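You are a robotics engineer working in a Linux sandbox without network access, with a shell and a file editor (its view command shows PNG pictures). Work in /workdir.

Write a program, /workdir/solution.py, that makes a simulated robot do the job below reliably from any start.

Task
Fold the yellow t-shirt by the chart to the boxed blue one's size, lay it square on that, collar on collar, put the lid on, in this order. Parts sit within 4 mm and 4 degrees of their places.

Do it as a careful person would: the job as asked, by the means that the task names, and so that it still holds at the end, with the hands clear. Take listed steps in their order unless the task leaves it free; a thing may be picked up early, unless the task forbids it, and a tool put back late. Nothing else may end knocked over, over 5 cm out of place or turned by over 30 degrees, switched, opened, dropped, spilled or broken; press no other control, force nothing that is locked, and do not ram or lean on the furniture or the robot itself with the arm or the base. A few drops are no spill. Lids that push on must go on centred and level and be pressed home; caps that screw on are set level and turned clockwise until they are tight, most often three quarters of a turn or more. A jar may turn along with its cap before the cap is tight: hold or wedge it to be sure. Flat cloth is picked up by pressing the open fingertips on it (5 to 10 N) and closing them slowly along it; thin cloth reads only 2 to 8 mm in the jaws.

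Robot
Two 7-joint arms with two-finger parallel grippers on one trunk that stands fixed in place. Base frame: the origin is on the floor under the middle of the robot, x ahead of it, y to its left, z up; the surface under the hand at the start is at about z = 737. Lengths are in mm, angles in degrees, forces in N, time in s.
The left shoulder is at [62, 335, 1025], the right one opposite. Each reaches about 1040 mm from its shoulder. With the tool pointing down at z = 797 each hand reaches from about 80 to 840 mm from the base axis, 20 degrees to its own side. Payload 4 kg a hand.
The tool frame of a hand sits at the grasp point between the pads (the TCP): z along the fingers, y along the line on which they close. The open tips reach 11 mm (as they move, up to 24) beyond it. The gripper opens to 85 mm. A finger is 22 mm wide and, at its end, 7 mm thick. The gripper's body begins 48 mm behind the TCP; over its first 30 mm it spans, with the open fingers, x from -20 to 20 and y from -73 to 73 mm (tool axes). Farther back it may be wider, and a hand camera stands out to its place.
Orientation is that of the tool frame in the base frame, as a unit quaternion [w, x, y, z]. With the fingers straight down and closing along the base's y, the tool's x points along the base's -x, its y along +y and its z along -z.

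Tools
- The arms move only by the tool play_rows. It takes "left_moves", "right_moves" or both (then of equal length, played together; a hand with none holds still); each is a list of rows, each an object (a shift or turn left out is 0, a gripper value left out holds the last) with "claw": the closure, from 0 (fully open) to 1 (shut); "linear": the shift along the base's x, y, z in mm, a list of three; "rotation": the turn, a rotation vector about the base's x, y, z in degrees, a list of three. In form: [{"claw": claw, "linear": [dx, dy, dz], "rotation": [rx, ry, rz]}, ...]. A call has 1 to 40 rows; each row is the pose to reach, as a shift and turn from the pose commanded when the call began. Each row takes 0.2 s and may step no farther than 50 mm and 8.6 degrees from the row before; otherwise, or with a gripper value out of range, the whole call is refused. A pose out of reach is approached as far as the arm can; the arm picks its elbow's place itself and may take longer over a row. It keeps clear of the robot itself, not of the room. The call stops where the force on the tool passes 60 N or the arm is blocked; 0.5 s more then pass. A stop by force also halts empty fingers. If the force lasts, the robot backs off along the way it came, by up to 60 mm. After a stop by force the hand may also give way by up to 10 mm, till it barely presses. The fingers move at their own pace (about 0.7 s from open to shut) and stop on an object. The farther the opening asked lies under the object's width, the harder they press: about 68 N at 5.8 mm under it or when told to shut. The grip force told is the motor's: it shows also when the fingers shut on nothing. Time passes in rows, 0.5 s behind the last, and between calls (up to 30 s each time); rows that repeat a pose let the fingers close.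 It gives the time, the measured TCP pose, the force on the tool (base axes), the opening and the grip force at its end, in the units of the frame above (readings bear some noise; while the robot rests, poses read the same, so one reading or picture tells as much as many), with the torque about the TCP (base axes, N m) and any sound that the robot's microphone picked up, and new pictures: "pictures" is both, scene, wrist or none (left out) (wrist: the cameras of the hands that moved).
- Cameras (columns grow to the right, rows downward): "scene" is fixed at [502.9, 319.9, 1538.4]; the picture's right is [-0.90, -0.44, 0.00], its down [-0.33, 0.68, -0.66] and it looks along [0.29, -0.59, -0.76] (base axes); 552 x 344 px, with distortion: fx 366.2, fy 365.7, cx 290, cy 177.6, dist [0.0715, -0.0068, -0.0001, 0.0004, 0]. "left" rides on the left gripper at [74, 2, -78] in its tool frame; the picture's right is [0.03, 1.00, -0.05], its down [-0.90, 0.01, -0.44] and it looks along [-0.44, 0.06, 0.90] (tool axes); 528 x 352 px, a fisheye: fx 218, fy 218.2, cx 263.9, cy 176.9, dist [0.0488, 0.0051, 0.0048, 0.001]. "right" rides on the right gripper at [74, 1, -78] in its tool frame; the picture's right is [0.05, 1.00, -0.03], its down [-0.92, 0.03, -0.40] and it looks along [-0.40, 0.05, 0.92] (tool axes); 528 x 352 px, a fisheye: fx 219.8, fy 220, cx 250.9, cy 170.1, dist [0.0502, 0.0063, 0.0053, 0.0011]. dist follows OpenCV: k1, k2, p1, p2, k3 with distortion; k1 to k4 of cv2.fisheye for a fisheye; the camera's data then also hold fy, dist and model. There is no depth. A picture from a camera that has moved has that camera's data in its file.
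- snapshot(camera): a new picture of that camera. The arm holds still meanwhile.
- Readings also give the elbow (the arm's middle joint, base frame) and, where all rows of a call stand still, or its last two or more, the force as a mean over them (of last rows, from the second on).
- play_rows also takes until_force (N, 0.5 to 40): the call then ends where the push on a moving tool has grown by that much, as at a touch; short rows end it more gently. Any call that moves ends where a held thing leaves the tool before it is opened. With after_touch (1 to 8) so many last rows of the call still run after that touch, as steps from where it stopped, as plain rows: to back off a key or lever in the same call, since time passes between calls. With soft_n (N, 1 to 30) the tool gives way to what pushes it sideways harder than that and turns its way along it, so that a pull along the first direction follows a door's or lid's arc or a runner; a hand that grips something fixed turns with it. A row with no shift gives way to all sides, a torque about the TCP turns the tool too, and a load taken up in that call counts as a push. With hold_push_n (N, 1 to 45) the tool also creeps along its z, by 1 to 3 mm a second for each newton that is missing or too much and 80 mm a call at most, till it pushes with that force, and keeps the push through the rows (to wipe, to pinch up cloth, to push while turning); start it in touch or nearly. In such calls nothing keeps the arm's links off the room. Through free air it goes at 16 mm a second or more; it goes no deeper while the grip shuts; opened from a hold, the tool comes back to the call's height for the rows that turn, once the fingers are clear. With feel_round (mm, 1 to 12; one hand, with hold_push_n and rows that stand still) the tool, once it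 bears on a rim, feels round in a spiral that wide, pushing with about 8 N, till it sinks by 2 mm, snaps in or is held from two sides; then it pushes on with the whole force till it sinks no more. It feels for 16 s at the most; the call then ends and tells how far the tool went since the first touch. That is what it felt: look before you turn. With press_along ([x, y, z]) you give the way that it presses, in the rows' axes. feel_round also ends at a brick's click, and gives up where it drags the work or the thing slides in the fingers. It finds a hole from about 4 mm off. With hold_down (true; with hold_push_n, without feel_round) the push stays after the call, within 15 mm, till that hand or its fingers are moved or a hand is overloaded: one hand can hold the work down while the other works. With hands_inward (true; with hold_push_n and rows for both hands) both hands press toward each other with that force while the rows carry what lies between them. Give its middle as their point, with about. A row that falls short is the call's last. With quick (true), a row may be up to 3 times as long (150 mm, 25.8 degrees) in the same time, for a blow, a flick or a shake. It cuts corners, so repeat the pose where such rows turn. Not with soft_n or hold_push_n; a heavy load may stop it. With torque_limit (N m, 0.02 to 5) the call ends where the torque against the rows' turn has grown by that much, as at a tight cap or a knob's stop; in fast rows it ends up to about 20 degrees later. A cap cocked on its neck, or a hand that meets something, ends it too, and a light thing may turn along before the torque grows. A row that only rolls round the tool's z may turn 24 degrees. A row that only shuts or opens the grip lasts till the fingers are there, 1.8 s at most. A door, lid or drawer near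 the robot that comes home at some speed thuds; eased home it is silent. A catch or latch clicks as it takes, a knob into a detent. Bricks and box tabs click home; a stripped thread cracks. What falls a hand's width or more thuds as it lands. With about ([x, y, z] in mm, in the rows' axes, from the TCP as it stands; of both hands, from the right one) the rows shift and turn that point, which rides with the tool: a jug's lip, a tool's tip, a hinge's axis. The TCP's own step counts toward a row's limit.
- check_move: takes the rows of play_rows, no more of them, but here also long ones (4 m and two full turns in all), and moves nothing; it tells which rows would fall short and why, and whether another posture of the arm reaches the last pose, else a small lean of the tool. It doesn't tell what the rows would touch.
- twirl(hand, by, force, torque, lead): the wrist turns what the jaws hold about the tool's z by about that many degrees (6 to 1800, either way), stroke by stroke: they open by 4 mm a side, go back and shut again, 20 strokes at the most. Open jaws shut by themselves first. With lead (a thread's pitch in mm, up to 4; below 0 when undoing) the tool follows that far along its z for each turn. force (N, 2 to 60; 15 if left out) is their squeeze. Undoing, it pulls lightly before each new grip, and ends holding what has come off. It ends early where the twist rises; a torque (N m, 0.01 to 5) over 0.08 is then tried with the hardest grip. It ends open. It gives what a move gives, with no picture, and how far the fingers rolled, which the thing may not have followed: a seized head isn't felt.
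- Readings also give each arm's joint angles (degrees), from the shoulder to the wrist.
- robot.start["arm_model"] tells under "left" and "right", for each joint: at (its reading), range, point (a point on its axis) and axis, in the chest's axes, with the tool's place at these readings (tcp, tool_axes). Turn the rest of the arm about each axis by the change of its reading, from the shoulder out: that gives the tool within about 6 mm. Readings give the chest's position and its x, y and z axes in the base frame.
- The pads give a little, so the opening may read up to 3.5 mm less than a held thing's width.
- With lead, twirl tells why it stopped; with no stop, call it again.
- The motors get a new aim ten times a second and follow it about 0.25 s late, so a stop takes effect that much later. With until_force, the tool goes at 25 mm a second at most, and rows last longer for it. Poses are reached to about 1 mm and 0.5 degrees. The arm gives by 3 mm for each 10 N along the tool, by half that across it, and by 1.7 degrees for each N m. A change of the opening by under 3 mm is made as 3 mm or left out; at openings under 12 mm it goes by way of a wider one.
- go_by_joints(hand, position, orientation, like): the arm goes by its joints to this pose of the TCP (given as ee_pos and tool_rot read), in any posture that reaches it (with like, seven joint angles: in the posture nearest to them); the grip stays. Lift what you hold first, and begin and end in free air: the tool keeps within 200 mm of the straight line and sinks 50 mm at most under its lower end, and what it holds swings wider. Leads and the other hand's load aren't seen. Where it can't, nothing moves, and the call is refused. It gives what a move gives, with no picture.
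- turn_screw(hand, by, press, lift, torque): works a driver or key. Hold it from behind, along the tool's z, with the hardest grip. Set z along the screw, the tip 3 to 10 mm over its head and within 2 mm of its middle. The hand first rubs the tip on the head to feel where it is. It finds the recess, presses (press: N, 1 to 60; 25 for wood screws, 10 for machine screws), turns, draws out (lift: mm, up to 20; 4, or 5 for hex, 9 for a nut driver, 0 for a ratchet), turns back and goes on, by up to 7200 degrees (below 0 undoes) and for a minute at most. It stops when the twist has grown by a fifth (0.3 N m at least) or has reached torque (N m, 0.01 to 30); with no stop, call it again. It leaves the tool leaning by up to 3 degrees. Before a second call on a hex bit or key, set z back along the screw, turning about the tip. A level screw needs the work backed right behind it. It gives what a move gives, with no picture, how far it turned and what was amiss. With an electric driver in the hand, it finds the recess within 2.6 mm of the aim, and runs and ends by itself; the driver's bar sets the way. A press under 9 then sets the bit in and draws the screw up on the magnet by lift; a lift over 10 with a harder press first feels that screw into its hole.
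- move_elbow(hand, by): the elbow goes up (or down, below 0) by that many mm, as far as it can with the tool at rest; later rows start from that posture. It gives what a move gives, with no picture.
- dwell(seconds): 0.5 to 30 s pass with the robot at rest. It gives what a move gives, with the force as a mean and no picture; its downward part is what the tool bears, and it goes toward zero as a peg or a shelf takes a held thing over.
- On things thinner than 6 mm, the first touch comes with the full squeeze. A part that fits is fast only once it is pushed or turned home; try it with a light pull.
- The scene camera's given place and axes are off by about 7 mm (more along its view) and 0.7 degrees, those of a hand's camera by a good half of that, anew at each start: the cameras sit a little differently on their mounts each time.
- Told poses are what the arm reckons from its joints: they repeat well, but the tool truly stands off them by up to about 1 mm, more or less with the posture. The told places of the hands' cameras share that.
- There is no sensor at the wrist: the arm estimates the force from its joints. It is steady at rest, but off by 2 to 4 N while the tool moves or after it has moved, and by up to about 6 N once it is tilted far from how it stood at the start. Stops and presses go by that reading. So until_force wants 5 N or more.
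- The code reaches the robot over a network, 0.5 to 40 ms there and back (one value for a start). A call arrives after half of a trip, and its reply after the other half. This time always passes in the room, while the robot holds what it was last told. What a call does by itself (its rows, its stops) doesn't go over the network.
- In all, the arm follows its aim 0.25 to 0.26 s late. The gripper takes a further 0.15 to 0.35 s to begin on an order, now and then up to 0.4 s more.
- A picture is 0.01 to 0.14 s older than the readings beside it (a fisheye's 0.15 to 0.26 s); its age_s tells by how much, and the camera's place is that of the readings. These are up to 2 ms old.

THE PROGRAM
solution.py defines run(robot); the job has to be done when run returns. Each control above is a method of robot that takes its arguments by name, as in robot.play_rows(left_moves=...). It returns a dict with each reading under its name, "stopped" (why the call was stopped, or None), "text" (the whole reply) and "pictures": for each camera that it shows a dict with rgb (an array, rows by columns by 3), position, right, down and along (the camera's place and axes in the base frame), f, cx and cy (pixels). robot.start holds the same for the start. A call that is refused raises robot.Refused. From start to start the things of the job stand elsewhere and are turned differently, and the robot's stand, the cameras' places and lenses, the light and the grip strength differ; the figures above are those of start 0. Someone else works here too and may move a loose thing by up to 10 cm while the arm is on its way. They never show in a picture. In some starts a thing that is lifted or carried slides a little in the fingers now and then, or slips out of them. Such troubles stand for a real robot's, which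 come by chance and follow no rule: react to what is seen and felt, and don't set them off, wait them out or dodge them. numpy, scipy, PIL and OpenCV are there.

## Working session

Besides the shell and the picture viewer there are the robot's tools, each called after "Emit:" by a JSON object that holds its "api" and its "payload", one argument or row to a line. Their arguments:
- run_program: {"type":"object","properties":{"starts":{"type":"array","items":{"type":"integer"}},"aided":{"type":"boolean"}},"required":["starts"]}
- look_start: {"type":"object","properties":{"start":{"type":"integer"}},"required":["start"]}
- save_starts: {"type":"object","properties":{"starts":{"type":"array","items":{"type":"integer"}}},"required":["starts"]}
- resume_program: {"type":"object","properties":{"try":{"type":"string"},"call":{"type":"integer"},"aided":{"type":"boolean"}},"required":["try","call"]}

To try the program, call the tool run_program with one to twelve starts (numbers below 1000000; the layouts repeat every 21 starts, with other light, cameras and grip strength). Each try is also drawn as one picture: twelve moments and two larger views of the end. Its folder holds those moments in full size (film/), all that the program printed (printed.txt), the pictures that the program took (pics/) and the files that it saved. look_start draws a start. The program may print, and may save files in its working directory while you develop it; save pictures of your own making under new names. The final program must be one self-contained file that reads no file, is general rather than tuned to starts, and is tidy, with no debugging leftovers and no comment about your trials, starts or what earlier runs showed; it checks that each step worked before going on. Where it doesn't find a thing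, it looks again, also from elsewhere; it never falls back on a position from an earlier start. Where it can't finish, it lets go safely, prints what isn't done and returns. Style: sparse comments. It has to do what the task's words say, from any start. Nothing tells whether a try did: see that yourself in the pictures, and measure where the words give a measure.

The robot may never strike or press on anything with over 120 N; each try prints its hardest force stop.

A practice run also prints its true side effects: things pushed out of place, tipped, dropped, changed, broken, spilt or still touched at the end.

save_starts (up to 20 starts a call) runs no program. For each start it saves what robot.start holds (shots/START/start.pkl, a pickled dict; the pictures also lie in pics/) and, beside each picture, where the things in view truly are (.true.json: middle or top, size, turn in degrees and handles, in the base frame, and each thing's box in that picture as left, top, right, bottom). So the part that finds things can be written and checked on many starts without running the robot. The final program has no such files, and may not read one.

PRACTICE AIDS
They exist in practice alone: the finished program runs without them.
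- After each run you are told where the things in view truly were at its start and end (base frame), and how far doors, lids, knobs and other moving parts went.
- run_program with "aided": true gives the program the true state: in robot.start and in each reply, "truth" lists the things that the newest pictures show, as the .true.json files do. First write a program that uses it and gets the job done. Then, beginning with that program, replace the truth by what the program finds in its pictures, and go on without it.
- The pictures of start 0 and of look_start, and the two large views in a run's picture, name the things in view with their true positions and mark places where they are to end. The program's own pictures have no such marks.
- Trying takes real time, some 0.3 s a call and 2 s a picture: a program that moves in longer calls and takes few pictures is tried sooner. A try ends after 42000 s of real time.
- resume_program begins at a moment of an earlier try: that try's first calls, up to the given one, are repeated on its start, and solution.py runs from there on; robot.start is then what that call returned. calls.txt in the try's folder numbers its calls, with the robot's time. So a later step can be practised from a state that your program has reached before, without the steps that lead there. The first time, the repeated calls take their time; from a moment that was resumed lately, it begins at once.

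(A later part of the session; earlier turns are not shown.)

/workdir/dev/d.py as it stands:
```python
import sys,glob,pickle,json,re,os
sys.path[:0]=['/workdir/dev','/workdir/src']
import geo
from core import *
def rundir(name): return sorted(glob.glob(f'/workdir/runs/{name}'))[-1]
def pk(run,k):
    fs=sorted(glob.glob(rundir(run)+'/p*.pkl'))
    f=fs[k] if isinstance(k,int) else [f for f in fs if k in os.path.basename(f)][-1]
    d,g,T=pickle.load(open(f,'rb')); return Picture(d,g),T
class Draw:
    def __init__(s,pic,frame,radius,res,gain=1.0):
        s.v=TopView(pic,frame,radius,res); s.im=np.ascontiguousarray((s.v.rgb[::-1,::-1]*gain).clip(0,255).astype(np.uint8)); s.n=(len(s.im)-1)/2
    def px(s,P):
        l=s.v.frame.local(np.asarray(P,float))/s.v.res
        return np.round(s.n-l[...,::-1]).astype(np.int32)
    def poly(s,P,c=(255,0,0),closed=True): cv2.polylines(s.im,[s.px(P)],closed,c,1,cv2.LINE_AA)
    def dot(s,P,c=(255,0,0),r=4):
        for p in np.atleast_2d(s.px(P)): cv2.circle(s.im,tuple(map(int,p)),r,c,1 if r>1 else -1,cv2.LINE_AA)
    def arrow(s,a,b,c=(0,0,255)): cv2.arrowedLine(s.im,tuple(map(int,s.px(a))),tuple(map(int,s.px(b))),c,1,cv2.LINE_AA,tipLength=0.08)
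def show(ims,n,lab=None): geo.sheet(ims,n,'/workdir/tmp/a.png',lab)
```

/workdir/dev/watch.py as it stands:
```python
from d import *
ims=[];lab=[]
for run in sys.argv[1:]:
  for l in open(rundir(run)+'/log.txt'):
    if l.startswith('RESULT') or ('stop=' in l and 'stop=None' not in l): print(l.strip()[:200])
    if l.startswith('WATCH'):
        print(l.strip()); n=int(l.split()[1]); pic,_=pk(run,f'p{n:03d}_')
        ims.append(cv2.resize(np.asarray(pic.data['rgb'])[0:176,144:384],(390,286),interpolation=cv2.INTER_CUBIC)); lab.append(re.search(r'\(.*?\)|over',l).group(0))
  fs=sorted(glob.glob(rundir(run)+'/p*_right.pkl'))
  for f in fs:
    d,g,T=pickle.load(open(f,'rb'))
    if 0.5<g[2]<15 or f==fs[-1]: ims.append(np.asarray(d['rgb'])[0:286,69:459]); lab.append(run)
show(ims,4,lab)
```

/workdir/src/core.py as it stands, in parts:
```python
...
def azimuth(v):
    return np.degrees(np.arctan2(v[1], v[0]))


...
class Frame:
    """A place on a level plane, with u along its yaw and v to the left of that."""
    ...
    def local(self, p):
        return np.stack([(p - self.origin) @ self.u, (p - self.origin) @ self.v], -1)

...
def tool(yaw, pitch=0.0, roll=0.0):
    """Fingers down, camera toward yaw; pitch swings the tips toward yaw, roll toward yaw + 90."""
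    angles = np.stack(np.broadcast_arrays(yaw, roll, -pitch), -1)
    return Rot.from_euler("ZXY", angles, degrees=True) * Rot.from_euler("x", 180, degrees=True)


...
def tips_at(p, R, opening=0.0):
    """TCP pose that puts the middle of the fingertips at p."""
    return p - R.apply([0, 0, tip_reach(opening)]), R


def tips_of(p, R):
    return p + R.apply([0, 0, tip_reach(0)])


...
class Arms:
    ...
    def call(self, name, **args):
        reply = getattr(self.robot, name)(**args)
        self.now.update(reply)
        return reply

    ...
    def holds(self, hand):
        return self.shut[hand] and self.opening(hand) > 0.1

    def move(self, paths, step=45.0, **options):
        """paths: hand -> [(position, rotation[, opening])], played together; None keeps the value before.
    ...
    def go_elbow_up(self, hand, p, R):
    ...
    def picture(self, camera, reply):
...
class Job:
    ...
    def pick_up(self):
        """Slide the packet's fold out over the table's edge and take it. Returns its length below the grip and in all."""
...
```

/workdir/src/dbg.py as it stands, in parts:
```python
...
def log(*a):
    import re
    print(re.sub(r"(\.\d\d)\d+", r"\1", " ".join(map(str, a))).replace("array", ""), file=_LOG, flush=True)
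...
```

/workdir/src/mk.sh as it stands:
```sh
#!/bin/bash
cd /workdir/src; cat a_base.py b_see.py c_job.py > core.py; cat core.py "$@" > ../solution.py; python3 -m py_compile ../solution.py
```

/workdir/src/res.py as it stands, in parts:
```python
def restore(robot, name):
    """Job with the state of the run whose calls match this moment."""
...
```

```bash
cd /workdir/src && cat > t4.py <<'EOF'

def droop(job, label):
    job.arms.picture("right", job.arms.call("snapshot", camera="right")); Y = TRUTH["yellow"]
    p, R = job.arms.pose("right"); tip = tips_of(p, R); F = Frame(tip, azimuth(R.apply([1, 0, 0])) + 90)
    P = np.array([Y["centre"], Y["neck"]] + Y["own_corners"][:2])
    log("DROOP", label, job.arms.now["t"], np.c_[F.local(P), P[:, 2] - tip[2]].round().tolist(), Y["top_z"] - tip[2])

def clamp(self, grip):
    def pose(u, v, height, roll):
        return tips_at(grip(u, v, height), tool(grip.yaw + 90, 0, -roll))

    way_in = [pose(-42, -60, 130, 30), pose(-47, 0, 70, 55), pose(-42, 0, 8, 76), pose(0, 0, 0, 76)]
    self.arms.move({"right": [pose(0, -60, 200, 0)]})
    self.arms.go_elbow_up("right", *way_in[0])
    if not self.arms.move({"right": way_in[1:]}):
        self.arms.move({"right": [(*pose(0, 0, 3 * k, 76), 85 - 85 * k / 4) for k in (1, 2, 3, 4, 4)]})
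    droop(self, "shut")
    self.arms.move({"right": [pose(5, 0, 60, 76), pose(25, 0, 130, 65), pose(48, -30, 185, 40), pose(48, -60, 215, 0)]}, step=30)
    return self.arms.holds("right")
Job.clamp = clamp

def run(robot):
    job = self = restore(robot, "019_start*"); arms = job.arms
    for l, r in (([0, 0, 10], [0, 0, 10]), ([50, -300, 0], [0, 40, 0]), ([700, 0, 0], [0, 0, 0])):
        t = _time.time()
        r = robot.check_move(left_moves=[{"linear": l}], right_moves=[{"linear": r}]); log("CHECK", _time.time() - t, {k: v for k, v in r.items() if k != "truth"})
    free, length = job.pick_up()
    for s in (0, 1, 1, 2, 4):
        if s: arms.call("dwell", seconds=s)
        droop(job, s)
EOF
./mk.sh dbg.py res.py t4.py
```

```text
(no output)
```

Emit:
{"api": "resume_program", "payload": {
  "try": "019_start8",
  "call": 85,
  "aided": true
}}

```text
start 8: the program ran to its end; ended at 169 s after 21 calls; force stops 0; side effects: baby tee is still touched; picture: runs/023_start8/film.png
truly, at the start (base frame, mm): yellow baby t-shirt middle [706.0, 47.0, 733.0], its own corners (two of the hem, then the upper outer ends) [[510.0, -66.0, 733.0], [540.0, 201.0, 735.0], [817.0, 245.0, 734.0], [769.0, -171.0, 734.0]], the middle of its top edge [865.0, 29.0, 732.0], 100% lying open; white bow lid middle [624.0, -597.0, 783.0], turned -52.0 degrees; folded blue baby t-shirt middle [663.0, -306.0, 747.0]; baby gift box middle [665.0, -305.0, 751.0], turned -98.0 degrees
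truly, at the end (base frame, mm): yellow baby t-shirt middle [509.0, -60.0, 897.0], its own corners (two of the hem, then the upper outer ends) [[524.0, -100.0, 796.0], [525.0, -25.0, 799.0], [515.0, -86.0, 898.0], [522.0, -22.0, 896.0]], the middle of its top edge [498.0, -59.0, 810.0], 10% lying open; white bow lid middle [624.0, -597.0, 783.0], turned -52.0 degrees; folded blue baby t-shirt middle [663.0, -306.0, 747.0]; baby gift box middle [665.0, -305.0, 751.0], turned -98.0 degrees
```

```bash
cd /workdir && grep "CHECK\|DROOP" runs/023_start8/log.txt | cut -c1-1200; python3 dev/watch.py 023_start8
```

```text
CHECK 0.07 {'stopped': None, 'text': 'every row is in reach', 'every row is in reach': '', 'pictures': {}}
CHECK 0.33 {'stopped': None, 'text': 'left hand would fall short: row 1 (row 1: the arm would meet the other arm; short by 29.0 mm and 0.0 degrees; another posture of the arm reaches the last pose)\nright hand would fall short: row 1 (row 1: the arm would meet the other arm; short by 6.0 mm and 0.0 degrees; another posture of the arm reaches the last pose)', 'left hand would fall short': 'row 1 (row 1: the arm would meet the other arm; short by 29.0 mm and 0.0 degrees; another posture of the arm reaches the last pose)', 'right hand would fall short': 'row 1 (row 1: the arm would meet the other arm; short by 6.0 mm and 0.0 degrees; another posture of the arm reaches the last pose)', 'pictures': {}}
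CHECK 0.29 {'stopped': None, 'text': 'left hand would fall short: row 1 (row 1: joint 4 at its end (1 is at the shoulder); short by 388.0 mm and 0.0 degrees; no clear posture reaches the last pose from here)', 'left hand would fall short': 'row 1 (row 1: joint 4 at its end (1 is at the shoulder); short by 388.0 mm and 0.0 degrees; no clear posture reaches the last pose from here)', 'pictures': {}}
DROOP shut 154.8 [[-41.0, -2.0, -1.0], [-121.0, -2.0, -10.0], [-139.0, 45.0, -8.0], [-134.0, -45.0, -2.0]] 18.82
DROOP 0 158.8 [[4.0, -2.0, -49.0], [14.0, -2.0, -136.0], [-16.0, 36.0, -150.0], [-8.0, -38.0, -146.0]] 30.48
DROOP 1 160.4 [[4.0, -2.0, -49.0], [16.0, -1.0, -135.0], [-16.0, 35.0, -150.0], [-7.0, -39.0, -147.0]] 30.48
DROOP 1 161.9 [[4.0, -2.0, -48.0], [15.0, -1.0, -135.0], [-17.0, 36.0, -149.0], [-7.0, -39.0, -146.0]] 30.58
DROOP 2 164.5 [[4.0, -2.0, -48.0], [15.0, -1.0, -135.0], [-17.0, 36.0, -149.0], [-7.0, -39.0, -146.0]] 30.58
DROOP 4 169.1 [[4.0, -2.0, -48.0], [15.0, -1.0, -135.0], [-17.0, 36.0, -149.0], [-7.0, -39.0, -146.0]] 30.58
```

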